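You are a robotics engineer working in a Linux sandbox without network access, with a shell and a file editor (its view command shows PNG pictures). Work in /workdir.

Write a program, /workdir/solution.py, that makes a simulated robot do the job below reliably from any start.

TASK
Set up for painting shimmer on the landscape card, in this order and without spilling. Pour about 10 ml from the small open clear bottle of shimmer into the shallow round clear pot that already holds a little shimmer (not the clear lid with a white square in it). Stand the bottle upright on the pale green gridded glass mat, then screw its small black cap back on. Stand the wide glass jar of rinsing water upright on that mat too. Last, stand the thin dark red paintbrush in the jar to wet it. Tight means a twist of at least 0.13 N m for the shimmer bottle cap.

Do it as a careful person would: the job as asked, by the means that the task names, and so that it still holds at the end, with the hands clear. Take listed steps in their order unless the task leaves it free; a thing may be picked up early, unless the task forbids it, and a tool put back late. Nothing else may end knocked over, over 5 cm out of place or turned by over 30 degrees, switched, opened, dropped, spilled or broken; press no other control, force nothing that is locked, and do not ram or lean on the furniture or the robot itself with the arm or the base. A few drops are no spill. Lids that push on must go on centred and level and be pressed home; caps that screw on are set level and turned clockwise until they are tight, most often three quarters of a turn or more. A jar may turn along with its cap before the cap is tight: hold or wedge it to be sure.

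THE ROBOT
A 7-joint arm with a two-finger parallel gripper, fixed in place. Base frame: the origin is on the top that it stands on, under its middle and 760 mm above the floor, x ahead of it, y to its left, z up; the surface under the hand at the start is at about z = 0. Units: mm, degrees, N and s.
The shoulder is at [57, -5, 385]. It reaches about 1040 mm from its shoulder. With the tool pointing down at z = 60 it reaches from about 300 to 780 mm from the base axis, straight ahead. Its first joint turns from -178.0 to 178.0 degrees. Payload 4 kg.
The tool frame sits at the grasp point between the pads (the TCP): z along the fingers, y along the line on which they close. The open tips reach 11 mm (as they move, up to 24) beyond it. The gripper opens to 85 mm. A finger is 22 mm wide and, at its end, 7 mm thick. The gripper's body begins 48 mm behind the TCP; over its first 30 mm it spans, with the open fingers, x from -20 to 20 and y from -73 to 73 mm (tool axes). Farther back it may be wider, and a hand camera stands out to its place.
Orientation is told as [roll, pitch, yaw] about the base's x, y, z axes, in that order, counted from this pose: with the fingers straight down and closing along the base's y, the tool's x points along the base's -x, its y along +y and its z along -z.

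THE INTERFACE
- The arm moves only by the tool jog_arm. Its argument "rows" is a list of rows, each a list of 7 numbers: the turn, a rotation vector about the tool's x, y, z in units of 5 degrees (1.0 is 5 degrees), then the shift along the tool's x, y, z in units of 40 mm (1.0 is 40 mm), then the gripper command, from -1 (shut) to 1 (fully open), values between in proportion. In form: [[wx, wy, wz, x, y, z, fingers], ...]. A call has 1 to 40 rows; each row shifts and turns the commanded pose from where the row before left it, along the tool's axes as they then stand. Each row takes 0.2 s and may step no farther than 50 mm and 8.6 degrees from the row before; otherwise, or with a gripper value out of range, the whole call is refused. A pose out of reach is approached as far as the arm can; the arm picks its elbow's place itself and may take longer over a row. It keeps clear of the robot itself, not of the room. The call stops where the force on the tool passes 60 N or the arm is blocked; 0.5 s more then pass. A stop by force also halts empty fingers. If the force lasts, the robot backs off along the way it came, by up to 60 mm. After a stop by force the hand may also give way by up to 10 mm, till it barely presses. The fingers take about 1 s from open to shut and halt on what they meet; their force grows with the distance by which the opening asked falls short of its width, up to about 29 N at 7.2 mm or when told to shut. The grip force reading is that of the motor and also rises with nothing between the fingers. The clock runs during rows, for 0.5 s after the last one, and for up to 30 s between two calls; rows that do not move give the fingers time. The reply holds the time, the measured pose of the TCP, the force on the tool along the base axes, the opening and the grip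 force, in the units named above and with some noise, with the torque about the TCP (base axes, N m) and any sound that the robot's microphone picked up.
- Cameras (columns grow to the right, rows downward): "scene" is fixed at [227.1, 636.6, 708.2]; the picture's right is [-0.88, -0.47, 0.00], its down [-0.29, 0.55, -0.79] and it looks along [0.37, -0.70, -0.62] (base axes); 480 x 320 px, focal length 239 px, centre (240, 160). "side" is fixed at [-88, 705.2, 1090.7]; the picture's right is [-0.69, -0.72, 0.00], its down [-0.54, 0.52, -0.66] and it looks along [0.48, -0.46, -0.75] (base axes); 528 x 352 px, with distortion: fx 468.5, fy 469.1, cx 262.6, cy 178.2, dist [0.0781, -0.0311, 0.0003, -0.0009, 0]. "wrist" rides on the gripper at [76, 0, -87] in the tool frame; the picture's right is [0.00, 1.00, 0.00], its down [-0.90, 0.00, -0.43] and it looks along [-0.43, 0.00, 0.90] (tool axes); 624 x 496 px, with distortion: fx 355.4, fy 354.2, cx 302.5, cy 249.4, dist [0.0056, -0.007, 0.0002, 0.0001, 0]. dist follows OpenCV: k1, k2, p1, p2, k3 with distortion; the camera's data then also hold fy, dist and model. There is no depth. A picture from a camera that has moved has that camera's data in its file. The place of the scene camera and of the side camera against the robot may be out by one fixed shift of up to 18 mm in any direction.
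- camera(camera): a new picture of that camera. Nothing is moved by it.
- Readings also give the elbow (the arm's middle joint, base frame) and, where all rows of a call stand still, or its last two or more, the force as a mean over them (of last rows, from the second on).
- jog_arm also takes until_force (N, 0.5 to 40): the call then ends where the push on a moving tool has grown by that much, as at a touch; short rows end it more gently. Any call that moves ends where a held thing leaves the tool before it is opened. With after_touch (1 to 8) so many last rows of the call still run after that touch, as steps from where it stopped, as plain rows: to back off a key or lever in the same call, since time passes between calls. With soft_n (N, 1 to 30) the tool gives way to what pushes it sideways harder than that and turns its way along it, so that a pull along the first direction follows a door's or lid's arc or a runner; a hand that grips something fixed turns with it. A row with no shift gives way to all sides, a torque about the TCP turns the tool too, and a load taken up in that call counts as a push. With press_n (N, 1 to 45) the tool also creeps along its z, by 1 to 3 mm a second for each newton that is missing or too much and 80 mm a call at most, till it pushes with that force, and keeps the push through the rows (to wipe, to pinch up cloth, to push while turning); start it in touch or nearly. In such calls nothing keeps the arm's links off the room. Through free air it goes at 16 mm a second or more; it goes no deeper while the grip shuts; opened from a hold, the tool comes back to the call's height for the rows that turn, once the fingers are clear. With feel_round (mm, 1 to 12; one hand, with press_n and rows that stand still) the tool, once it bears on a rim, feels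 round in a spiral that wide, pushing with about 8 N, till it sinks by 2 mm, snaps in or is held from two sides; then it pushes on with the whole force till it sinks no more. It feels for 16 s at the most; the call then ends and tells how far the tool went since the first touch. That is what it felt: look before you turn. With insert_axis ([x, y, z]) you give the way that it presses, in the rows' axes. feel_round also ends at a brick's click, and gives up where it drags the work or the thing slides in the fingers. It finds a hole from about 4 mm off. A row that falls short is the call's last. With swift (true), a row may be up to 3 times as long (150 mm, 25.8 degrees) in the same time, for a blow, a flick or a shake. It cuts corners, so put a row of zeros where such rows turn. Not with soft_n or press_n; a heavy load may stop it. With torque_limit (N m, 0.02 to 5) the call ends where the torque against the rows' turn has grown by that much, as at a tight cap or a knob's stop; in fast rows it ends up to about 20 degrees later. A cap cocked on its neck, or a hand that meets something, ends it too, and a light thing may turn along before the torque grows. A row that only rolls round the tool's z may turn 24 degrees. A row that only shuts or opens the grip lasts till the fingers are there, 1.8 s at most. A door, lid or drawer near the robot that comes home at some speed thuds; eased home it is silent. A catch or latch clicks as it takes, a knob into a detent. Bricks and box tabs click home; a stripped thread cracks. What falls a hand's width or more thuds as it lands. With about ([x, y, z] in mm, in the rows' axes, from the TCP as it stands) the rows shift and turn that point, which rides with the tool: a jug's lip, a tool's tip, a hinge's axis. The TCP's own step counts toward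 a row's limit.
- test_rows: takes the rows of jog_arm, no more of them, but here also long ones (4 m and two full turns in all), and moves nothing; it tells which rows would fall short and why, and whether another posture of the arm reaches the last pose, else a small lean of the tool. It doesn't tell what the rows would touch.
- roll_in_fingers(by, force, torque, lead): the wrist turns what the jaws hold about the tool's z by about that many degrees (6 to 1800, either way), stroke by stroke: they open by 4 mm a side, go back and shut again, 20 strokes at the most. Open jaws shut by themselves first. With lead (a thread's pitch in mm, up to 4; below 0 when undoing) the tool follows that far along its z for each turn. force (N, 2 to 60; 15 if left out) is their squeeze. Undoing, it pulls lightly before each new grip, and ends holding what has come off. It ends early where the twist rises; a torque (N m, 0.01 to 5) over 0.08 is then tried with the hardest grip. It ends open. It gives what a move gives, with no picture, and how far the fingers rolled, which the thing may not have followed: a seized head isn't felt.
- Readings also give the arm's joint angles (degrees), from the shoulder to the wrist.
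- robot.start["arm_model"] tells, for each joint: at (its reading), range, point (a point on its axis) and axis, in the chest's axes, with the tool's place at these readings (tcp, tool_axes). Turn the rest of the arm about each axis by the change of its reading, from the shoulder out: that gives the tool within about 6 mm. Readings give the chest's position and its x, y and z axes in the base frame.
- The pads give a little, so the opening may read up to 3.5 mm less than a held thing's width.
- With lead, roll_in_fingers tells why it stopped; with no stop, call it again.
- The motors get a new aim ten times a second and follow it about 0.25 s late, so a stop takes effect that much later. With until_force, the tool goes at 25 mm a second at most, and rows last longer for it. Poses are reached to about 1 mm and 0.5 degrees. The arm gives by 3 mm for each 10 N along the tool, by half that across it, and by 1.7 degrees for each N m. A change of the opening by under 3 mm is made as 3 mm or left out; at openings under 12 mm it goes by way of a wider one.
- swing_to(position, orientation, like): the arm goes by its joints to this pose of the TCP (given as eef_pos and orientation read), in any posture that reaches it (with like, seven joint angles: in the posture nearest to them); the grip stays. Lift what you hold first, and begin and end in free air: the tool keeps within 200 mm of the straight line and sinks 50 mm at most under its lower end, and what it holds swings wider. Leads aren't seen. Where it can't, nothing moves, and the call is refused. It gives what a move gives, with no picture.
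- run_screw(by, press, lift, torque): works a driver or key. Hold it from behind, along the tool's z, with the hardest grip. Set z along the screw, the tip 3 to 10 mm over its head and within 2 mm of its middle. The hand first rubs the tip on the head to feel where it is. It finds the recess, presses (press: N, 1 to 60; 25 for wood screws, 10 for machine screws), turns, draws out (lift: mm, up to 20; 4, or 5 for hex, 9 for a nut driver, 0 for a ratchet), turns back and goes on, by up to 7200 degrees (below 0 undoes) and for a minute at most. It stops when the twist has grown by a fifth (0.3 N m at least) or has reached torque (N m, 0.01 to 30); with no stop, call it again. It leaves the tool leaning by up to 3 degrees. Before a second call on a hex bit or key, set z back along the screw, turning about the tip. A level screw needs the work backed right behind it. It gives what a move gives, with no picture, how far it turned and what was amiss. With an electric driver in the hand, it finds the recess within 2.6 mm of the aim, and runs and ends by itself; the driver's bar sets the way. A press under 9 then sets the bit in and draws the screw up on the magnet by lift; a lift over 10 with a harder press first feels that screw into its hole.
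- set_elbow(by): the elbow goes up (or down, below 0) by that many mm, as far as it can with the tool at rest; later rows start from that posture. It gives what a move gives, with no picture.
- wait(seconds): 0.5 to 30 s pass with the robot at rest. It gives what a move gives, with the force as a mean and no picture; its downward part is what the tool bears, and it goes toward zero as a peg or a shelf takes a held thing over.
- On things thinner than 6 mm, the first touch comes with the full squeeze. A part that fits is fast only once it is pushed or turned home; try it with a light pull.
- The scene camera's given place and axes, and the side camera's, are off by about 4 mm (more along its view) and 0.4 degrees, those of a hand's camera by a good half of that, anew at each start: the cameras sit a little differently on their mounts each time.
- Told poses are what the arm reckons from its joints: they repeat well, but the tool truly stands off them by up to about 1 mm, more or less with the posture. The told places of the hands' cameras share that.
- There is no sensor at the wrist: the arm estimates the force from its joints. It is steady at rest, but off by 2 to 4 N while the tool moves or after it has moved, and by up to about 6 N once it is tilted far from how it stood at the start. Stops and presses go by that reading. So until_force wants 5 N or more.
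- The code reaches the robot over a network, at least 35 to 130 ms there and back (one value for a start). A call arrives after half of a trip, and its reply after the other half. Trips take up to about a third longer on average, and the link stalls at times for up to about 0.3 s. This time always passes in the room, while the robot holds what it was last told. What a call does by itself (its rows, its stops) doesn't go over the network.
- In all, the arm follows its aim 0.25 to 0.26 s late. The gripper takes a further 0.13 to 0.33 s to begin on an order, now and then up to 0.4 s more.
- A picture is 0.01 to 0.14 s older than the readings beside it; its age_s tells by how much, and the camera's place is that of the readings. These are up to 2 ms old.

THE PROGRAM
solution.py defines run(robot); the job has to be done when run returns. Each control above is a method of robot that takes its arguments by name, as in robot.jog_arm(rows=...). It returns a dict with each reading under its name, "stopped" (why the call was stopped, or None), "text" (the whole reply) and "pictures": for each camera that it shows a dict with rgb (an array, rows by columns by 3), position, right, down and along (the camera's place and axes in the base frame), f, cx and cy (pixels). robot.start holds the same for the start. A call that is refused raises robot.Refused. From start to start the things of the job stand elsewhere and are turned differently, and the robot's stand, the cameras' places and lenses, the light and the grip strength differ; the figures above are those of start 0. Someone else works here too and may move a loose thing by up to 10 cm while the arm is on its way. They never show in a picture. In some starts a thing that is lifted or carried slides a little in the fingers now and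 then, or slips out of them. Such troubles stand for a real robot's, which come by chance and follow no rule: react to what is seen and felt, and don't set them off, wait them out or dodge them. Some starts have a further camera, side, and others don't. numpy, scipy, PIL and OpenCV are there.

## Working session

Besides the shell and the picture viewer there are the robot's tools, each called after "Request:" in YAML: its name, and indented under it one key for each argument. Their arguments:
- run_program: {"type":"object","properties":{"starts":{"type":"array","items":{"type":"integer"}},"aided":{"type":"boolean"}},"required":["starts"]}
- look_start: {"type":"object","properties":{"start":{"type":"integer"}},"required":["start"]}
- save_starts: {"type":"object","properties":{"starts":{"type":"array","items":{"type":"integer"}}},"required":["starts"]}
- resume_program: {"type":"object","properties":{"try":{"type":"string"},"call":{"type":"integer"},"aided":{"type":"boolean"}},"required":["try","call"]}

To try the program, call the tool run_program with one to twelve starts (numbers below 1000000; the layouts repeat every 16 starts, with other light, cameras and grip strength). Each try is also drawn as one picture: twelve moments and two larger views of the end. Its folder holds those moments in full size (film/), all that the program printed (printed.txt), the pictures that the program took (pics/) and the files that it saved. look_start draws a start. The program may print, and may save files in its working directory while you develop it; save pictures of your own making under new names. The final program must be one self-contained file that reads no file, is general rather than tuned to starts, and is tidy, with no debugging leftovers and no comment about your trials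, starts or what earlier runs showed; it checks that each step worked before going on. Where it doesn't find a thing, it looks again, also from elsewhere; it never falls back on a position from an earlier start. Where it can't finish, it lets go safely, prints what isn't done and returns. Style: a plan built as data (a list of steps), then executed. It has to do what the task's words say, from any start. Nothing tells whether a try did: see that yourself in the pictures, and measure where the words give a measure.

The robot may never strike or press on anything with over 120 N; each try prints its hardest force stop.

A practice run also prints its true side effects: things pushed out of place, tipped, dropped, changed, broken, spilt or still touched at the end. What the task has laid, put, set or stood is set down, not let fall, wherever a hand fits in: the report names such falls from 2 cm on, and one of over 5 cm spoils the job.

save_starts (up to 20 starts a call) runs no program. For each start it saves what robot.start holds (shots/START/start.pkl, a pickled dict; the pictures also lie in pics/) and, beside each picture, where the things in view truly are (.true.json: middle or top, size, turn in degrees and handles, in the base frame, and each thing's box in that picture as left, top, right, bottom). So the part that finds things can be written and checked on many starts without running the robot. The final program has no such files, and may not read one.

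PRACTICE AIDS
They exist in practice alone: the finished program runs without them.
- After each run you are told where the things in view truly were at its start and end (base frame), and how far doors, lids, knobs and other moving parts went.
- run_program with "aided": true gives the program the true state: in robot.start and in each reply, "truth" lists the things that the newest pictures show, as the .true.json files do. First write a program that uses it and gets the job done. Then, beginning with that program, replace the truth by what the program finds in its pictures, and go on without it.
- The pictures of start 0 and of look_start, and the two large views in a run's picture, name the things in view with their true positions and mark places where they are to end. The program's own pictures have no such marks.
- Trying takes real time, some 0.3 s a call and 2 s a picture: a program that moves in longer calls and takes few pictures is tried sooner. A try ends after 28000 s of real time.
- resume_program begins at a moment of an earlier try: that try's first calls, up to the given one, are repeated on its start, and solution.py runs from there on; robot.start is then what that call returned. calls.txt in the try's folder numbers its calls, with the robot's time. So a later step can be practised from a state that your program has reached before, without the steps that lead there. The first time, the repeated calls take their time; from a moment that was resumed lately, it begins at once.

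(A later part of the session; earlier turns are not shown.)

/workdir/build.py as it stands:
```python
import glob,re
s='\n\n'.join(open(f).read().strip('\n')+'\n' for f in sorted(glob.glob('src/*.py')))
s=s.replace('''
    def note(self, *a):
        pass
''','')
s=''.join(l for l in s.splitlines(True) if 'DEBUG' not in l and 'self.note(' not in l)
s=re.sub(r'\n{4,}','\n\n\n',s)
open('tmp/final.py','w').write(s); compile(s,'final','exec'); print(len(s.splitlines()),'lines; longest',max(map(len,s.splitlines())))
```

Request:
run_program:
  starts: [300085,300153,300017,300068,300051,300034,200068,200170,80010,15012]
  aided: true

```text
start 300085: the program ran to its end; ended at 564 s after 360 calls; force stops 0; side effects: none; picture: runs/058_start300085/film.png
truly, at the start (base frame, mm): shimmer bottle middle [619.0, 683.0, 37.0], turned -116.0 degrees; clear shimmer pot middle [190.0, 441.0, 15.0], turned -158.0 degrees; glass craft mat middle [283.0, 390.0, 3.0], turned 0.0 degrees; rinsing jar middle [209.0, 777.0, 37.0], turned -61.0 degrees; fine red paintbrush middle [235.0, 261.0, 7.0], turned -147.0 degrees; shimmer bottle cap middle [400.0, 130.0, 7.0], turned 0.0 degrees; red rubber stamp strip middle [544.0, 377.0, 2.0], turned -9.0 degrees; cloud stencil pack middle [524.0, 372.0, 4.0], turned 9.0 degrees; landscape card middle [338.0, 398.0, 7.0], turned -46.0 degrees; navy card middle [720.0, 290.0, 0.0], turned 86.0 degrees
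truly, at the end (base frame, mm): shimmer bottle middle [303.0, 519.0, 42.0], turned 132.0 degrees; clear shimmer pot middle [190.0, 441.0, 15.0], turned -158.0 degrees; glass craft mat middle [283.0, 390.0, 3.0], turned 0.0 degrees; rinsing jar middle [153.0, 523.0, 42.0], turned -22.0 degrees; fine red paintbrush middle [128.0, 528.0, 78.0], turned -10.0 degrees; ochre pastel lid middle [23.0, 451.0, 12.0], turned 86.0 degrees; ochre pastel pan middle [23.0, 451.0, 7.0], turned 86.0 degrees; peach pastel lid middle [17.0, 542.0, 12.0], turned 103.0 degrees; peach pastel pan middle [17.0, 542.0, 7.0], turned 103.0 degrees; blue paintbrush middle [30.0, 623.0, 9.0], turned 0.0 degrees; shimmer bottle cap middle [303.0, 519.0, 75.0], turned -171.0 degrees; empty cellophane sleeve middle [-49.0, 342.0, 1.0], its own corners [[-74.0, 269.0, 0.0], [8.0, 289.0, 1.0], [-24.0, 415.0, 2.0], [-106.0, 395.0, 2.0]], 100% lying open; white brush tray middle [30.0, 645.0, 7.0], turned 0.0 degrees; yellow paintbrush middle [30.0, 660.0, 8.0], turned 0.0 degrees; blank card middle [-175.0, 490.0, 0.0], turned 88.0 degrees; sealed leaf stamp pack middle [60.0, 808.0, 390.0], turned 0.0 degrees
survey #32 69s; Setback: the bottle has slid in the fingers.; pour #230 370s; stand_bottle #230 0s; seat_cap #256 37s; screw_cap #296 72s; stand_jar #326 56s; wet_brush #360 51s

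start 300153: the program ran to its end; ended at 493 s after 335 calls; force stops 0; side effects: none; picture: runs/058_start300153/film.png
truly, at the start (base frame, mm): shimmer bottle middle [342.0, 511.0, 37.0], turned 94.0 degrees; clear shimmer pot middle [520.0, 210.0, 15.0], turned -48.0 degrees; glass craft mat middle [383.0, 290.0, 3.0], turned 0.0 degrees; rinsing jar middle [337.0, 646.0, 37.0], turned 95.0 degrees; fine red paintbrush middle [295.0, 243.0, 7.0], turned 47.0 degrees; shimmer bottle cap middle [500.0, 30.0, 7.0], turned 0.0 degrees; landscape card middle [438.0, 298.0, 7.0], turned -46.0 degrees
truly, at the end (base frame, mm): shimmer bottle middle [431.0, 176.0, 42.0], turned -170.0 degrees; clear shimmer pot middle [520.0, 210.0, 15.0], turned -47.0 degrees; glass craft mat middle [383.0, 290.0, 3.0], turned 0.0 degrees; rinsing jar middle [335.0, 407.0, 42.0], turned 93.0 degrees; fine red paintbrush middle [315.0, 422.0, 78.0], turned -35.0 degrees; shimmer bottle cap middle [431.0, 176.0, 75.0], turned -165.0 degrees; landscape card middle [438.0, 298.0, 7.0], turned -46.0 degrees; ochre pastel lid middle [123.0, 351.0, 12.0], turned 86.0 degrees; ochre pastel pan middle [123.0, 351.0, 7.0], turned 86.0 degrees; peach pastel lid middle [117.0, 442.0, 12.0], turned 103.0 degrees; peach pastel pan middle [117.0, 442.0, 7.0], turned 103.0 degrees; white mixing cup middle [415.0, 525.0, 20.0], turned 0.0 degrees; blue paintbrush middle [130.0, 523.0, 9.0], turned 0.0 degrees; white brush tray middle [130.0, 545.0, 7.0], turned 0.0 degrees; yellow paintbrush middle [130.0, 560.0, 8.0], turned 0.0 degrees; cloud stencil pack middle [624.0, 272.0, 4.0], turned 9.0 degrees
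truly, parts that move: heat tool switch slides from 0 (shut) to 12 (open) mm: 0 at the start, 0 to 0 on the way, 0 at the end
survey #32 74s; pour #212 339s; stand_bottle #212 0s; seat_cap #235 30s; screw_cap #277 67s; stand_jar #305 47s; wet_brush #335 50s

start 300017: the program ran to its end; ended at 547 s after 344 calls; force stops 0; side effects: none; picture: runs/058_start300017/film.png
truly, at the start (base frame, mm): shimmer bottle middle [549.0, 626.0, 37.0], turned -102.0 degrees; clear shimmer pot middle [468.0, 452.0, 15.0], turned 110.0 degrees; glass craft mat middle [333.0, 390.0, 3.0], turned 0.0 degrees; rinsing jar middle [285.0, 735.0, 37.0], turned 109.0 degrees; fine red paintbrush middle [211.0, 419.0, 7.0], turned 65.0 degrees; shimmer bottle cap middle [450.0, 130.0, 7.0], turned 0.0 degrees; cloud stencil pack middle [574.0, 372.0, 4.0], turned 9.0 degrees; red rubber stamp strip middle [594.0, 377.0, 2.0], turned -9.0 degrees; landscape card middle [388.0, 398.0, 7.0], turned -46.0 degrees; navy card middle [770.0, 290.0, 0.0], turned 86.0 degrees
truly, at the end (base frame, mm): shimmer bottle middle [355.0, 517.0, 42.0], turned 164.0 degrees; clear shimmer pot middle [468.0, 452.0, 15.0], turned 110.0 degrees; glass craft mat middle [333.0, 390.0, 3.0], turned 0.0 degrees; rinsing jar middle [312.0, 319.0, 42.0], turned 19.0 degrees; fine red paintbrush middle [322.0, 296.0, 78.0], turned 112.0 degrees; shimmer bottle cap middle [355.0, 517.0, 75.0], turned -128.0 degrees; ochre pastel lid middle [73.0, 451.0, 12.0], turned 86.0 degrees; landscape card middle [388.0, 398.0, 7.0], turned -46.0 degrees; ochre pastel pan middle [73.0, 451.0, 7.0], turned 86.0 degrees; empty cellophane sleeve middle [1.0, 342.0, 1.0], its own corners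 [[-24.0, 269.0, 0.0], [58.0, 289.0, 1.0], [26.0, 415.0, 2.0], [-56.0, 395.0, 2.0]], 100% lying open; peach pastel lid middle [67.0, 542.0, 12.0], turned 103.0 degrees; peach pastel pan middle [67.0, 542.0, 7.0], turned 103.0 degrees; white mixing cup middle [365.0, 625.0, 20.0], turned 0.0 degrees; blue paintbrush middle [80.0, 623.0, 9.0], turned 0.0 degrees; white brush tray middle [80.0, 645.0, 7.0], turned 0.0 degrees; cloud stencil pack middle [574.0, 372.0, 4.0], turned 9.0 degrees
survey #34 78s; pour #219 342s; stand_bottle #219 0s; seat_cap #241 38s; screw_cap #281 61s; stand_jar #312 485s; wet_brush #344 50s

start 300068: the program ran to its end; ended at 570 s after 343 calls; force stops 0; side effects: none; picture: runs/058_start300068/film.png
truly, at the start (base frame, mm): shimmer bottle middle [578.0, 170.0, 37.0], turned 7.0 degrees; clear shimmer pot middle [379.0, 509.0, 15.0], turned -153.0 degrees; glass craft mat middle [290.0, 467.0, 3.0], turned -90.0 degrees; rinsing jar middle [574.0, 527.0, 37.0], turned -142.0 degrees; fine red paintbrush middle [317.0, 598.0, 7.0], turned 176.0 degrees; clear pot lid middle [435.0, 217.0, 5.0], turned 136.0 degrees; cloud stencil pack middle [272.0, 226.0, 4.0], turned -81.0 degrees; small glaze swatch middle [434.0, 214.0, 3.0], turned -62.0 degrees; red rubber stamp strip middle [277.0, 206.0, 2.0], turned -99.0 degrees; landscape card middle [298.0, 412.0, 7.0], turned -136.0 degrees; white mixing cup middle [525.0, 435.0, 20.0], turned -90.0 degrees; bead jar lid middle [675.0, 230.0, 44.0], turned -90.0 degrees; small bead dish middle [665.0, 320.0, 12.0], turned -90.0 degrees; bead jar middle [675.0, 230.0, 23.0], turned -90.0 degrees; navy card middle [190.0, 30.0, 0.0], turned -4.0 degrees
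truly, at the end (base frame, mm): shimmer bottle middle [426.0, 358.0, 42.0], turned -102.0 degrees; clear shimmer pot middle [379.0, 509.0, 15.0], turned -153.0 degrees; glass craft mat middle [290.0, 467.0, 3.0], turned -90.0 degrees; rinsing jar middle [223.0, 495.0, 42.0], turned -103.0 degrees; fine red paintbrush middle [242.0, 511.0, 78.0], turned -138.0 degrees; shimmer bottle cap middle [426.0, 358.0, 75.0], turned 119.0 degrees; landscape card middle [298.0, 412.0, 7.0], turned -136.0 degrees; cloud stencil pack middle [272.0, 226.0, 4.0], turned -81.0 degrees; red rubber stamp strip middle [277.0, 206.0, 2.0], turned -99.0 degrees; white mixing cup middle [525.0, 435.0, 20.0], turned -90.0 degrees; clear pot lid middle [435.0, 217.0, 5.0], turned 136.0 degrees; small glaze swatch middle [434.0, 214.0, 3.0], turned -62.0 degrees; ochre pastel lid middle [351.0, 727.0, 12.0], turned -4.0 degrees; ochre pastel pan middle [351.0, 727.0, 7.0], turned -4.0 degrees; peach pastel lid middle [442.0, 733.0, 12.0], turned 13.0 degrees; peach pastel pan middle [442.0, 733.0, 7.0], turned 13.0 degrees
survey #32 67s; Setback: the bottle has slid in the fingers.; pour #175 228s; stand_bottle #210 62s; seat_cap #236 46s; screw_cap #278 64s; stand_jar #306 505s; wet_brush #343 69s

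start 300051: the program ran to its end; ended at 504 s after 293 calls; force stops 0; side effects: none; picture: runs/058_start300051/film.png
truly, at the start (base frame, mm): shimmer bottle middle [489.0, 568.0, 37.0], turned 20.0 degrees; clear shimmer pot middle [508.0, 458.0, 15.0], turned 103.0 degrees; glass craft mat middle [383.0, 340.0, 3.0], turned 0.0 degrees; rinsing jar middle [306.0, 740.0, 37.0], turned 71.0 degrees; fine red paintbrush middle [292.0, 410.0, 7.0], turned -85.0 degrees; shimmer bottle cap middle [500.0, 80.0, 7.0], turned 0.0 degrees; landscape card middle [438.0, 348.0, 7.0], turned -46.0 degrees; cloud stencil pack middle [624.0, 322.0, 4.0], turned 9.0 degrees; red rubber stamp strip middle [644.0, 327.0, 2.0], turned -9.0 degrees
truly, at the end (base frame, mm): shimmer bottle middle [397.0, 472.0, 42.0], turned -134.0 degrees; clear shimmer pot middle [508.0, 458.0, 15.0], turned 103.0 degrees; glass craft mat middle [383.0, 340.0, 3.0], turned 0.0 degrees; rinsing jar middle [356.0, 273.0, 42.0], turned 71.0 degrees; fine red paintbrush middle [332.0, 281.0, 78.0], turned -17.0 degrees; landscape card middle [438.0, 348.0, 7.0], turned -46.0 degrees; shimmer bottle cap middle [397.0, 472.0, 75.0], turned -105.0 degrees; cloud stencil pack middle [624.0, 322.0, 4.0], turned 9.0 degrees; red rubber stamp strip middle [644.0, 327.0, 2.0], turned -9.0 degrees; ochre pastel lid middle [123.0, 401.0, 12.0], turned 86.0 degrees; ochre pastel pan middle [123.0, 401.0, 7.0], turned 86.0 degrees; empty cellophane sleeve middle [51.0, 292.0, 1.0], its own corners [[26.0, 219.0, 0.0], [108.0, 239.0, 1.0], [76.0, 365.0, 2.0], [-6.0, 345.0, 2.0]], 100% lying open
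survey #32 57s; pour #134 197s; stand_bottle #167 54s; seat_cap #186 35s; screw_cap #228 96s; stand_jar #259 104s; wet_brush #293 57s

start 300034: the program ran to its end; ended at 521 s after 331 calls; force stops 0; side effects: none; picture: runs/058_start300034/film.png
truly, at the start (base frame, mm): shimmer bottle middle [594.0, 583.0, 37.0], turned 79.0 degrees; clear shimmer pot middle [299.0, 437.0, 15.0], turned 49.0 degrees; glass craft mat middle [383.0, 290.0, 3.0], turned 0.0 degrees; rinsing jar middle [307.0, 658.0, 37.0], turned 72.0 degrees; fine red paintbrush middle [318.0, 165.0, 7.0], turned 170.0 degrees; sealed leaf stamp pack middle [160.0, 708.0, 390.0], turned 0.0 degrees; peach pastel lid middle [117.0, 442.0, 12.0], turned 103.0 degrees; peach pastel pan middle [117.0, 442.0, 7.0], turned 103.0 degrees; blue paintbrush middle [130.0, 523.0, 9.0], turned 0.0 degrees; yellow paintbrush middle [130.0, 560.0, 8.0], turned 0.0 degrees; white brush tray middle [130.0, 545.0, 7.0], turned 0.0 degrees; black ink pad lid middle [-50.0, 535.0, 14.0], turned 3.0 degrees; ochre pastel lid middle [123.0, 351.0, 12.0], turned 86.0 degrees; ochre pastel pan middle [123.0, 351.0, 7.0], turned 86.0 degrees; black ink pad middle [-50.0, 535.0, 8.0], turned 3.0 degrees; brush pot middle [190.0, 665.0, 48.0], turned 0.0 degrees
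truly, at the end (base frame, mm): shimmer bottle middle [384.0, 417.0, 42.0], turned 17.0 degrees; clear shimmer pot middle [299.0, 437.0, 15.0], turned 49.0 degrees; glass craft mat middle [383.0, 290.0, 3.0], turned 0.0 degrees; rinsing jar middle [268.0, 338.0, 42.0], turned 112.0 degrees; fine red paintbrush middle [289.0, 324.0, 78.0], turned 149.0 degrees; shimmer bottle cap middle [384.0, 417.0, 75.0], turned 72.0 degrees; ochre pastel lid middle [123.0, 351.0, 12.0], turned 86.0 degrees; landscape card middle [438.0, 298.0, 7.0], turned -46.0 degrees; ochre pastel pan middle [123.0, 351.0, 7.0], turned 86.0 degrees; empty cellophane sleeve middle [51.0, 242.0, 1.0], its own corners [[26.0, 169.0, 0.0], [108.0, 189.0, 1.0], [76.0, 315.0, 2.0], [-6.0, 295.0, 2.0]], 100% lying open; peach pastel lid middle [117.0, 442.0, 12.0], turned 103.0 degrees; peach pastel pan middle [117.0, 442.0, 7.0], turned 103.0 degrees; white mixing cup middle [415.0, 525.0, 20.0], turned 0.0 degrees; blue paintbrush middle [130.0, 523.0, 9.0], turned 0.0 degrees; white brush tray middle [130.0, 545.0, 7.0], turned 0.0 degrees; yellow paintbrush middle [130.0, 560.0, 8.0], turned 0.0 degrees
survey #34 73s; pour #204 305s; stand_bottle #204 0s; seat_cap #226 35s; screw_cap #266 62s; stand_jar #295 270s; wet_brush #330 54s

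start 200068: the program ran to its end; ended at 582 s after 379 calls; force stops 0; side effects: none; picture: runs/058_start200068/film.png
truly, at the start (base frame, mm): shimmer bottle middle [578.0, 170.0, 37.0], turned 7.0 degrees; clear shimmer pot middle [379.0, 509.0, 15.0], turned -153.0 degrees; glass craft mat middle [290.0, 467.0, 3.0], turned -90.0 degrees; rinsing jar middle [574.0, 527.0, 37.0], turned -142.0 degrees; fine red paintbrush middle [317.0, 598.0, 7.0], turned 176.0 degrees; shimmer bottle cap middle [30.0, 350.0, 7.0], turned -90.0 degrees; landscape card middle [298.0, 412.0, 7.0], turned -136.0 degrees
truly, at the end (base frame, mm): shimmer bottle middle [423.0, 432.0, 42.0], turned -81.0 degrees; clear shimmer pot middle [379.0, 509.0, 15.0], turned -153.0 degrees; glass craft mat middle [290.0, 467.0, 3.0], turned -90.0 degrees; rinsing jar middle [221.0, 494.0, 42.0], turned -141.0 degrees; fine red paintbrush middle [246.0, 488.0, 78.0], turned 163.0 degrees; landscape card middle [298.0, 412.0, 7.0], turned -136.0 degrees; shimmer bottle cap middle [423.0, 432.0, 75.0], turned 141.0 degrees; cloud stencil pack middle [272.0, 226.0, 4.0], turned -81.0 degrees; red rubber stamp strip middle [277.0, 206.0, 2.0], turned -99.0 degrees; ochre pastel lid middle [351.0, 727.0, 12.0], turned -4.0 degrees; ochre pastel pan middle [351.0, 727.0, 7.0], turned -4.0 degrees; empty cellophane sleeve middle [242.0, 799.0, 1.0], its own corners [[169.0, 824.0, 0.0], [190.0, 742.0, 1.0], [316.0, 774.0, 2.0], [295.0, 856.0, 2.0]], 100% lying open
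survey #32 49s; pour #232 372s; stand_bottle #232 0s; seat_cap #258 37s; screw_cap #300 64s; stand_jar #328 463s; Setback: the red paintbrush is not firmly in the fingers.; wet_brush #379 81s

start 200170: the program ran to its end; ended at 527 s after 318 calls; force stops 0; side effects: none; picture: runs/058_start200170/film.png
truly, at the start (base frame, mm): shimmer bottle middle [678.0, 511.0, 37.0], turned 167.0 degrees; clear shimmer pot middle [432.0, 184.0, 15.0], turned 109.0 degrees; glass craft mat middle [333.0, 290.0, 3.0], turned 0.0 degrees; rinsing jar middle [270.0, 643.0, 37.0], turned -34.0 degrees; fine red paintbrush middle [290.0, 159.0, 7.0], turned 18.0 degrees; sealed leaf stamp pack middle [110.0, 708.0, 390.0], turned 0.0 degrees; white mixing cup middle [365.0, 525.0, 20.0], turned 0.0 degrees; peach pastel lid middle [67.0, 442.0, 12.0], turned 103.0 degrees; ochre pastel lid middle [73.0, 351.0, 12.0], turned 86.0 degrees; peach pastel pan middle [67.0, 442.0, 7.0], turned 103.0 degrees; ochre pastel pan middle [73.0, 351.0, 7.0], turned 86.0 degrees; landscape card middle [388.0, 298.0, 7.0], turned -46.0 degrees; blue paintbrush middle [80.0, 523.0, 9.0], turned 0.0 degrees; white brush tray middle [80.0, 545.0, 7.0], turned 0.0 degrees; yellow paintbrush middle [80.0, 560.0, 8.0], turned 0.0 degrees; brush pot middle [140.0, 665.0, 48.0], turned 0.0 degrees
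truly, at the end (base frame, mm): shimmer bottle middle [469.0, 354.0, 42.0], turned -61.0 degrees; clear shimmer pot middle [432.0, 184.0, 15.0], turned 109.0 degrees; glass craft mat middle [333.0, 290.0, 3.0], turned 0.0 degrees; rinsing jar middle [217.0, 406.0, 42.0], turned 56.0 degrees; fine red paintbrush middle [194.0, 416.0, 78.0], turned -22.0 degrees; ochre pastel lid middle [73.0, 351.0, 12.0], turned 86.0 degrees; ochre pastel pan middle [73.0, 351.0, 7.0], turned 86.0 degrees; peach pastel lid middle [67.0, 442.0, 12.0], turned 103.0 degrees; peach pastel pan middle [67.0, 442.0, 7.0], turned 103.0 degrees; blue paintbrush middle [80.0, 523.0, 9.0], turned 0.0 degrees; white brush tray middle [80.0, 545.0, 7.0], turned 0.0 degrees; empty cellophane sleeve middle [1.0, 242.0, 1.0], its own corners [[-24.0, 169.0, 0.0], [58.0, 189.0, 1.0], [26.0, 315.0, 2.0], [-56.0, 295.0, 2.0]], 100% lying open; yellow paintbrush middle [80.0, 560.0, 8.0], turned 0.0 degrees; blank card middle [-125.0, 390.0, 0.0], turned 88.0 degrees; sealed leaf stamp pack middle [110.0, 708.0, 390.0], turned 0.0 degrees; brush pot middle [140.0, 665.0, 48.0], turned 0.0 degrees
truly, parts that move: heat tool switch slides from 0 (shut) to 12 (open) mm: 0 at the start, 0 to 0 on the way, 0 at the end
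survey #34 63s; Setback: the bottle has slid in the fingers.; pour #145 210s; stand_bottle #191 90s; seat_cap #216 52s; screw_cap #258 65s; stand_jar #286 45s; wet_brush #318 50s

start 80010: the program ran to its end; ended at 694 s after 476 calls; force stops 0; side effects: none; picture: runs/058_start80010/film.png
truly, at the start (base frame, mm): shimmer bottle middle [678.0, 511.0, 37.0], turned 167.0 degrees; clear shimmer pot middle [432.0, 184.0, 15.0], turned 109.0 degrees; glass craft mat middle [333.0, 290.0, 3.0], turned 0.0 degrees; rinsing jar middle [270.0, 643.0, 37.0], turned -34.0 degrees; fine red paintbrush middle [290.0, 159.0, 7.0], turned 18.0 degrees; shimmer bottle cap middle [450.0, 30.0, 7.0], turned 0.0 degrees; cloud stencil pack middle [574.0, 272.0, 4.0], turned 9.0 degrees; landscape card middle [388.0, 298.0, 7.0], turned -46.0 degrees; red rubber stamp strip middle [594.0, 277.0, 2.0], turned -9.0 degrees; clear pot lid middle [583.0, 435.0, 5.0], turned -134.0 degrees; small glaze swatch middle [586.0, 434.0, 3.0], turned 28.0 degrees; navy card middle [770.0, 190.0, 0.0], turned 86.0 degrees
truly, at the end (base frame, mm): shimmer bottle middle [466.0, 359.0, 42.0], turned 34.0 degrees; clear shimmer pot middle [432.0, 184.0, 15.0], turned 109.0 degrees; glass craft mat middle [333.0, 290.0, 3.0], turned 0.0 degrees; rinsing jar middle [218.0, 407.0, 42.0], turned -2.0 degrees; fine red paintbrush middle [195.0, 418.0, 78.0], turned -23.0 degrees; ochre pastel lid middle [73.0, 351.0, 12.0], turned 86.0 degrees; ochre pastel pan middle [73.0, 351.0, 7.0], turned 86.0 degrees; peach pastel lid middle [67.0, 442.0, 12.0], turned 103.0 degrees; peach pastel pan middle [67.0, 442.0, 7.0], turned 103.0 degrees; landscape card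 middle [388.0, 298.0, 7.0], turned -46.0 degrees; empty cellophane sleeve middle [1.0, 242.0, 1.0], its own corners [[-24.0, 169.0, 0.0], [58.0, 189.0, 1.0], [26.0, 315.0, 2.0], [-56.0, 295.0, 2.0]], 100% lying open; shimmer bottle cap middle [466.0, 359.0, 75.0], turned -130.0 degrees; blue paintbrush middle [80.0, 523.0, 9.0], turned 0.0 degrees; white brush tray middle [80.0, 545.0, 7.0], turned 0.0 degrees; white mixing cup middle [365.0, 525.0, 20.0], turned 0.0 degrees; yellow paintbrush middle [80.0, 560.0, 8.0], turned 0.0 degrees
truly, parts that move: heat tool switch slides from 0 (shut) to 12 (open) mm: 0 at the start, 0 to 0 on the way, 0 at the end
survey #32 63s; pour #328 532s; stand_bottle #328 0s; seat_cap #353 47s; screw_cap #395 74s; Setback: the arm did not get through (stopped in row 8: the held thing left the tool; the commanded pose is no; stand_jar #444 76s; wet_brush #476 49s

start 15012: the program ran to its end; ended at 638 s after 385 calls; force stops 0; side effects: none; picture: runs/058_start15012/film.png
truly, at the start (base frame, mm): shimmer bottle middle [578.0, 170.0, 37.0], turned 7.0 degrees; clear shimmer pot middle [379.0, 509.0, 15.0], turned -153.0 degrees; glass craft mat middle [290.0, 467.0, 3.0], turned -90.0 degrees; rinsing jar middle [574.0, 527.0, 37.0], turned -142.0 degrees; fine red paintbrush middle [317.0, 598.0, 7.0], turned 176.0 degrees; small glaze swatch middle [434.0, 214.0, 3.0], turned -62.0 degrees; clear pot lid middle [435.0, 217.0, 5.0], turned 136.0 degrees; cloud stencil pack middle [272.0, 226.0, 4.0], turned -81.0 degrees; red rubber stamp strip middle [277.0, 206.0, 2.0], turned -99.0 degrees; bead jar lid middle [675.0, 230.0, 44.0], turned -90.0 degrees; landscape card middle [298.0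, 412.0, 7.0], turned -136.0 degrees; white mixing cup middle [525.0, 435.0, 20.0], turned -90.0 degrees; bead jar middle [675.0, 230.0, 23.0], turned -90.0 degrees; purple heat tool plug middle [738.0, 65.0, 110.0], turned -90.0 degrees; small bead dish middle [665.0, 320.0, 12.0], turned -90.0 degrees; navy card middle [190.0, 30.0, 0.0], turned -4.0 degrees
truly, at the end (base frame, mm): shimmer bottle middle [423.0, 428.0, 42.0], turned -101.0 degrees; clear shimmer pot middle [379.0, 509.0, 15.0], turned -153.0 degrees; glass craft mat middle [290.0, 467.0, 3.0], turned -90.0 degrees; rinsing jar middle [222.0, 493.0, 42.0], turned -142.0 degrees; fine red paintbrush middle [247.0, 486.0, 78.0], turned 161.0 degrees; landscape card middle [298.0, 412.0, 7.0], turned -136.0 degrees; shimmer bottle cap middle [423.0, 428.0, 75.0], turned 42.0 degrees; cloud stencil pack middle [272.0, 226.0, 4.0], turned -81.0 degrees; red rubber stamp strip middle [277.0, 206.0, 2.0], turned -99.0 degrees; ochre pastel lid middle [351.0, 727.0, 12.0], turned -4.0 degrees; ochre pastel pan middle [351.0, 727.0, 7.0], turned -4.0 degrees; empty cellophane sleeve middle [242.0, 799.0, 1.0], its own corners [[169.0, 824.0, 0.0], [190.0, 742.0, 1.0], [316.0, 774.0, 2.0], [295.0, 856.0, 2.0]], 100% lying open
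survey #32 76s; Setback: the arm found no way to change its posture.; pour #225 369s; stand_bottle #225 0s; Setback: the shimmer bottle is not to be seen in its place.; seat_cap #277 74s; screw_cap #319 84s; stand_jar #347 425s; wet_brush #382 61s
```

```bash
cd /workdir && ls && ls runs | tail -30 && for d in runs/058_start*; do echo $d; grep 'NOTE level' $d/log.txt | cut -c1-200 | tail -8; grep -h 'ml' $d/printed.txt | tail -2; done
```

```text
__pycache__
aided.py
build.py
cam0.py
data.py
dev.py
edit.py
exp1.py
exp2.py
fake.py
kin0.py
lib0.py
mont.py
notes.sh
old
pics
runs
shots
solution.py
src
start0
t_aside.py
t_body.py
t_bring.py
t_bundle.py
t_cal.py
t_cap.py
t_cap2.py
t_capu.py
t_capv.py
t_card.py
t_chk.py
t_col.py
t_comp.py
t_crops.py
t_crops2.py
t_desk.py
t_dose.py
t_dose2.py
t_err.py
t_false.py
t_final_dose.py
t_gap.py
t_hand.py
t_hold.py
t_hold2.py
t_hold3.py
t_jar.py
t_jar2.py
t_jarfail.py
t_lamp.py
t_lev.py
t_lev2.py
t_lev3.py
t_lev4.py
t_lev5.py
t_lev6.py
t_levv.py
t_map.py
t_mount.py
t_mz.py
t_mz2.py
t_neck.py
t_neck2.py
t_neck3.py
t_neck4.py
t_neck5.py
t_plan.py
t_plate.py
t_res.py
t_res2.py
t_rz.py
t_slides.py
t_spot.py
t_swing.py
t_swing2.py
t_turn.py
t_ver.py
t_x.py
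t_yaw.py
tmp
truthlib.py
055_start300085
055_start300102
055_start300119
055_start300136
055_start300153
055_start300170
055_start300187
056_start300000
056_start300017
056_start300034
056_start300051
056_start300068
056_start300085
056_start300153
056_start300187
056_start300204
056_start300221
056_start300238
056_start300255
057_start300085
058_start15012
058_start200068
058_start200170
058_start300017
058_start300034
058_start300051
058_start300068
058_start300085
058_start300153
058_start80010
runs/058_start15012
  NOTE level 33.19 poured 0.0
  NOTE level 25.59 poured 7.06
  NOTE level 25.59 poured 7.06
  NOTE level 20.47 poured 11.82
runs/058_start200068
  NOTE level 35.79 poured 0.0
  NOTE level 26.55 poured 8.6
  NOTE level 25.76 poured 9.33
survey #32 49s; pour #232 372s; stand_bottle #232 0s; seat_cap #258 37s; screw_cap #300 64s; stand_jar #328 463s; Setback: the red paintbrush is not firmly in the fingers.; wet_brush #379 81s
runs/058_start200170
  NOTE level 39.63 poured 0.0
  NOTE level 29.46 poured 9.45
runs/058_start300017
  NOTE level 33.17 poured 0.0
  NOTE level 25.08 poured 7.51
  NOTE level 21.25 poured 11.08
runs/058_start300034
  NOTE level 36.3 poured 0.0
  NOTE level 28.39 poured 7.35
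  NOTE level 24.98 poured 10.52
runs/058_start300051
  NOTE level 34.54 poured 0.0
  NOTE level 22.3 poured 11.37
runs/058_start300068
  NOTE level 39.03 poured 0.0
  NOTE level 38.35 poured 0.64
  NOTE level 28.72 poured 9.58
runs/058_start300085
  NOTE level 36.56 poured 0.0
  NOTE level 27.93 poured 8.02
  NOTE level 26.23 poured 9.6
runs/058_start300153
  NOTE level 41.05 poured 0.0
  NOTE level 33.03 poured 7.45
  NOTE level 29.7 poured 10.55
runs/058_start80010
  NOTE level 36.64 poured 0.0
  NOTE level 27.68 poured 8.33
  NOTE level 27.34 poured 8.65
  NOTE level 27.09 poured 8.88
```

```bash
cd /workdir && python build.py && wc tmp/final.py && cat src/0_head.py && cat src/g_steps.py
```

```text
1752 lines; longest 126
 1752 10226 84920 tmp/final.py
import contextlib
import functools
import itertools
from dataclasses import dataclass

import cv2
import numpy as np
from scipy import ndimage, optimize
from scipy.spatial.transform import Rotation




# ---------------------------------------------------------------- the job

DOSE, HELD_BACK, SHORTFALL, EXCESS, SETTLING = 10.0, 1.5, 1.2, 2.5, 3.0
LEVEL_PER_ML = 1000 / (np.pi * BORE ** 2)
CAP_BORE, CAP_SEAT, THREAD_SINK, CAP_GRIP = 9.7, 66.0, 3.0, 25.5
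HOOK_TILT, HOOK_DEPTH = 22.0, 2.3
CAP_PRESS, GIVE = 45.0, 10.0


def tilt_for(level):
    """The tilt at which the bottle keeps back shimmer up to this level."""
    return float(np.interp(level, [8.0, 16.0, 22.5, 28.6, 33.3, 52.0], [98.5, 91.2, 86.8, 82.7, 79.5, 68.2]))


def pouring_pose(bottle, pot, heading, tilt):
    """The bottle tilted towards a heading, just clear of the pot: upright it is beside it, and then its lip comes over it."""
    pose = frame(pot.foot - np.interp(tilt, [0, 55], [78, 6]) * along(heading), turn(heading * UP) @ turn([0, tilt, 0]))
    pose = pose @ frame([-bottle.radius_at(bottle.height), 0, -bottle.height])
    shell = placed(pose, bottle.shell())
    beside = np.interp(tilt, [0, 55], [16, 4])
    under = pot.foot[2] + np.interp(apart(shell, pot.foot) - pot.radius, [8, 20], [pot.height, beside])
    return shifted(pose, (np.max(under - shell[:, 2]) + 11) * UP)


def hooked(rim, tilt, side, z):
    """The cap over the bottle's rim, tipped about one edge of its mouth; `side` and `z` shift that edge."""
    return rim @ frame([0, CAP_BORE + side, z], turn([-tilt, 0, 0])) @ frame([0, -CAP_BORE, 0])


def brush_pose(brush, jar, heading, lean, tip):
    """The brush with its bristles at `tip` (ahead, up) from the jar's foot, leaning towards the heading."""
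    pose = frame(jar.foot + tip[0] * along(heading) + tip[1] * UP, turn(heading * UP) @ turn([0, lean - 90, 0]))
    return pose @ frame([brush.length / 2, 0, 0])


class Job(Bench):
    """The steps of the task, and the checks that tell whether each is done."""

    def __init__(self, robot):
        super().__init__(robot)
        self.level = self.level_wanted = self.level_aimed = None
        self.poured = self.cap_seated = self.cap_tight = False

    def surveyed(self):
        return self.pilot.desk is not None

    def on_mat(self, thing):
        self.find(thing)
        return self.desk.mat.inside(thing.foot) > thing.radius

    # The shimmer

    def dose_poured(self):
        """Reads the level in the bottle, and tells whether it has gone down by the dose since it was first read.

        Nothing can be poured back, so the first pour aims short; each next one aims lower by most of what is missing.
        """
        self.find(self.bottle)
        self.level = liquid_level(self.bottle.shots, self.bottle.foot)
        if self.level is None:
            self.level = liquid_level(self.close_views(self.bottle, (200, 290)), self.bottle.foot)
        if self.level is None:
            raise Trouble("the level of the shimmer cannot be seen")
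        if self.level_wanted is None:
            self.level_wanted = self.level - DOSE * LEVEL_PER_ML
            self.level_aimed = self.level_wanted + HELD_BACK * LEVEL_PER_ML
        if self.poured:
            self.level_aimed -= 0.85 * min(self.level - self.level_wanted, 3.5)
            self.poured = False
        missing = (self.level - self.level_wanted) / LEVEL_PER_ML
        self.bottle.early = missing > DOSE / 3
        self.note("level", self.level, "poured", DOSE - missing)
        if missing < SHORTFALL:
            print(f"{DOSE - missing:.1f} ml have left the bottle" + (", which is too much." if missing < -EXCESS else "."))
        return missing < SHORTFALL

    def pours(self):
        outward, last = heading_of(self.pot.foot - self.desk.base), tilt_for(self.level_aimed) + 3
        for heading in sorted(outward + np.arange(-150, 151, 30), key=lambda h: abs(wrap(h - self.bottle.heading))):
            yield [pouring_pose(self.bottle, self.pot, heading, tilt) for tilt in (0, 30, 55, 70, last)]

    def take_bottle(self, goals):
        self.reach_for(self.bottle, functools.partial(side_grips, height=25, leans=(55, 45, 63), short=5), 65, goals)
        self.shut_on(self.bottle)

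    def pour(self):
        """Tilts the bottle to where it keeps back just what is to stay in it, lets it run, and stands it down again."""
        bottle, pot, arm = self.bottle, self.pot, self.arm
        self.find(pot)
        self.take_bottle(self.pours)
        shot = self.shoot()
        heading = heading_of(self.bring(self.pours, pot)[0][:3, 0])

        def tilt_to(last, swivel):
            now = np.degrees(np.arccos(min(1.0, (arm.pose @ self.grasp)[2, 2])))
            tilts = np.linspace(now, last, int(abs(last - now) / swivel) + 2)[1:]
            arm.move(*(self.tool_for(pouring_pose(bottle, pot, heading, tilt)) for tilt in tilts))
            self.check_hold()

        shot = self.check_slide(shot, 0.04)
        brim, last = tilt_for(self.level) - 4, tilt_for(self.level_aimed)
        try:
            for tilts, swivel in ((np.linspace(0, brim, 7), 3.5), (np.linspace(brim, last, 4), 0.6)):
                for tilt in tilts[1:]:
                    tilt_to(tilt, swivel)
                    shot = self.check_slide(shot, 0.04)
            self.note("tilt", tilt_for(self.level_aimed), np.degrees(np.arccos((arm.pose @ self.grasp)[2, 2])))
            arm.wait(SETTLING)
            self.poured = True
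        finally:
            if self.holding:
                tilt_to(0.0, 3.5)
        self.check_hold()
        bottle.heading = heading
        self.set_down(self.stands(bottle, pot.foot))

    def bottle_on_mat(self):
        return self.on_mat(self.bottle)

    def stand_bottle(self):
        self.take_bottle(lambda: self.stands(self.bottle, self.bottle.foot))
        self.set_down(self.stands(self.bottle, self.bottle.foot))

    # The cap

    def cap_places(self):
        for swing in (0, 60, -60, 120, -120, 180):
            rim = frame(self.bottle.foot + self.bottle.height * UP, turn((self.cap.heading + swing) * UP))
            yield [rim @ frame([-28, 0, 16]), hooked(rim, 0, 0, 16), hooked(rim, HOOK_TILT, 0, 16)]

    def seat_cap(self):
        """Lowers the cap over the neck. If it lands on the rim, hooks one side of it over the neck and levels it there."""
        bottle, cap, arm = self.bottle, self.cap, self.arm
        self.find(bottle)
        self.reach_for(cap, cap_grips, 50, self.cap_places)
        self.shut_on(cap)
        level = self.bring(self.cap_places, bottle)[0][:3, :3]
        bottle.shots = None

        def tool(ahead, *hook):
            return self.tool_for(hooked(frame(bottle.foot + bottle.height * UP, level) @ frame([ahead, 0, 0]), *hook))

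        try:
            arm.move(tool(0, 0, 0, 14), step=6)
            arm.feel(tool(0, 0, 0, 0), 22, 1.5)
            for ahead in (0, 2.2, -2.2, 0, 4, -4, None):
                if self.cap_went_over():
                    cap.foot, self.held, self.cap_seated = (arm.pose @ self.grasp)[:3, 3], None, True
                    return arm.grip(45)
                if ahead is None:
                    raise Setback("the cap did not go over the neck")
                arm.jog(route(arm.aim, [raised(arm.aim, tool(ahead, 0, 0, 7)[2, 3]), tool(ahead, HOOK_TILT, 3, 3)], 6, 4))
                hook = [tool(ahead, tilt, side, -HOOK_DEPTH) for tilt, side in ((HOOK_TILT, 3), (HOOK_TILT, -2), (0, -2))]
                arm.jog(route(arm.aim, hook, 1.5, 3))
                arm.feel(tool(ahead / 2, 0, 0, 0), 22, 1.5)
        except Setback:
            arm.jog(route(arm.aim, [shifted(arm.aim, 24 * UP)], 6))
            raise

    def cap_went_over(self):
        """Whether the held cap rests over the neck rather than on the rim; corrects the grasp to suit.

        The cap may have slid in the fingers, upwards most easily, so the height felt is weighed against its picture.
        """
        self.check_hold()
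        shot, felt, guesses = self.shoot(), self.arm.pose @ self.grasp, []
        for height in (CAP_SEAT, self.bottle.height):
            rise = self.bottle.foot[2] + height - felt[2, 3]
            slide = cap_slide(shot, shifted(felt, rise * UP))
            guesses.append((np.hypot(slide / 1.5, max(rise / 5, -rise / 1.5)), height, slide, rise))
        self.note("cap", (felt[:3, 3] - self.bottle.foot).round(1), np.round(guesses, 1).tolist())
        _, height, slide, rise = min(guesses)
        self.grasp = self.grasp @ frame([slide, 0, rise])
        return height == CAP_SEAT

    def screw_cap(self):
        """Runs the cap down its thread, while bearing on the bottle so that it stays still, and then tightens it."""
        bottle, cap, arm = self.bottle, self.cap, self.arm
        bottle.shots, self.opening = None, 45.0
        for strokes in (2, 1):
            arm.grip(45)
            height = bottle.foot[2] + CAP_SEAT + CAP_GRIP
            arm.move(hand_pose(at_height(cap.foot, height), heading_of(arm.aim[:3, 0])), step=15)
            arm.wind_up()
            shot, heading = self.shoot(), heading_of(arm.aim[:3, 0])
            self.note("cap off", cap_slide(shot, frame(cap.foot, turn(heading * UP))))
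            cap.foot = cap.foot + np.clip(cap_slide(shot, frame(cap.foot, turn(heading * UP))), -3, 3) * along(heading)
            arm.move(hand_pose(at_height(cap.foot, arm.aim[2, 3]), heading))
            arm.grip(0)
            if not -3.5 < arm.gap - 2 * cap.radius < 1:
                raise Setback("the cap does not sit level on the bottle")
            for _ in range(strokes):
                arm.press(12, 150)
            arm.ease()
            cap.foot = at_height(arm.pose[:3, 3], bottle.foot[2] + CAP_SEAT - THREAD_SINK)
        arm.grip(45)
        arm.move(shifted(arm.aim, 22 * UP), step=10)
        arm.wind_up()
        tight = self.tighten_cap()
        self.let_go()
        if not tight:
            raise Setback("the cap is not tight yet")
        bottle.foot, cap.foot = at_height(cap.foot, bottle.foot[2]), None
        bottle.height, self.cap_tight = CAP_SEAT - THREAD_SINK + cap.height, True

    def tighten_cap(self):
        """Twists the cap's top under the fingertips, pressing so hard that the mat holds the bottle until it is tight.

        Tells whether it came to that: the cap is down, and the bottle gives way to the twist.
        """
        arm, turned, top = self.arm, 0.0, self.cap.foot[2] + self.cap.height + fingertip(0)
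        arm.grip(0)
        touched = arm.feel(shifted(arm.aim, (top - arm.aim[2, 3]) * UP), 9)
        self.note("cap top", arm.pose[2, 3] - self.bottle.foot[2], arm.gap)
        if touched and abs(arm.pose[2, 3] - top) < 2.2:
            arm.press(20)
            arm.press(CAP_PRESS)
            arm.press(CAP_PRESS, 40, 4)
            shots = [self.shoot()]
            while turned < GIVE and len(shots) < 4:
                arm.press(CAP_PRESS, 40, 4)
                shots.append(self.shoot())
                turned += label_turn(*shots[-2:], at_height(arm.pose[:3, 3], self.bottle.foot[2]))
                self.note("turned", turned, arm.gap)
            arm.press(20)
            arm.ease()
        arm.jog(route(arm.aim, [backed(arm.aim, 10)], 5))
        return turned >= GIVE

    def cap_on_neck(self):
        return self.cap_seated

    def bottle_closed(self):
        if self.cap_tight and not self.on_mat(self.bottle):
            raise Trouble("the bottle has left the mat")
        return self.cap_tight

    # The jar and the brush

    def jar_on_mat(self):
        return self.on_mat(self.jar)

    def stand_jar(self):
        jar = self.jar
        grips = functools.partial(side_grips, height=58, leans=(35, 20, -20, 48, -35, 60))
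        self.reach_for(jar, grips, 85, lambda: self.stands(jar, jar.foot))
        self.shut_on(jar)
        self.set_down(self.stands(jar, jar.foot))

    def dip(self, heading):
        """Level short of the jar, upright over it, down into it, and leaning on its rim."""
        return [brush_pose(self.brush, self.jar, heading, lean, tip)
                for lean, tip in ((90, (-178, 96)), (14, (-8, 104)), (14, (-8, 30)), (27, (-8, 7)))]

    def dips(self):
        outward = heading_of(self.jar.foot - self.desk.base)
        return [self.dip(outward + swing) for swing in (0, 30, -30, 60, -60, 90, -90, 120, -120)]

    def wet_brush(self):
        brush, jar, arm = self.brush, self.jar, self.arm
        self.find(brush)
        self.handle.foot = None
        self.find(jar)
        self.reach_for(brush, brush_grips, 22, self.dips)
        arm.feel(shifted(arm.aim, -3 * UP), 4)
        arm.jog(2 * [shifted(arm.pose, -1.2 * UP)])
        self.shut_on(brush)
        _, upright, lowered, leaning = map(self.tool_for, self.dip(heading_of(self.bring(self.dips, jar)[0][:3, 0])))
        arm.move(upright, step=12, swivel=5)
        self.check_hold()
        try:
            arm.move(lowered, step=10)
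            arm.move(leaning, step=4, swivel=2)
        except Setback:
            arm.jog(route(arm.aim, [lowered, upright], 10, 4))
            raise
        arm.grip(22)
        self.opening, self.handle.foot = 30.0, jar.foot
        self.let_go()

    def brush_in_jar(self):
        """Looks for the handle over the jar's rim, from farther off than usual so as to keep clear of it."""
        if self.handle.foot is None:
            return False
        shots = self.close_views(self.jar, (330, 400))
        return self.spot(self.jar, shots, self.jar.foot, 30) and leans_in_jar(shots, self.desk, self.jar.foot)

    def note(self, *a):
        pass


ATTEMPTS = 9

PLAN = [
    ("look over the desk", Job.survey, Job.surveyed),
    ("pour about 10 ml of shimmer into the pot", Job.pour, Job.dose_poured),
    ("stand the bottle on the mat", Job.stand_bottle, Job.bottle_on_mat),
    ("set the cap on the bottle", Job.seat_cap, Job.cap_on_neck),
    ("screw the cap tight", Job.screw_cap, Job.bottle_closed),
    ("stand the jar on the mat", Job.stand_jar, Job.jar_on_mat),
    ("stand the brush in the jar", Job.wet_brush, Job.brush_in_jar),
]


def perform(job, action, done):
    """Carries out a step until its check passes, freeing the hand after each setback."""
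    for attempt in range(ATTEMPTS + 1):
        try:
            if done(job):
                return
            if attempt < ATTEMPTS:
                action(job)
        except Setback as setback:
            print(f"Setback: {setback}.")
            with contextlib.suppress(Setback):
                job.recover()
    raise Trouble(f"it did not work in {ATTEMPTS} attempts")


def run(robot):
    job = Job(robot)
    for number, (name, action, done) in enumerate(PLAN):
        try:
            perform(job, action, done)
        except Exception as trouble:
                job.recover()
            print(f"Could not {name}: {trouble}.")
            print("Not done:", "; ".join(step[0] for step in PLAN[number:]))
            return
        print(f"Done: {name}.")
```

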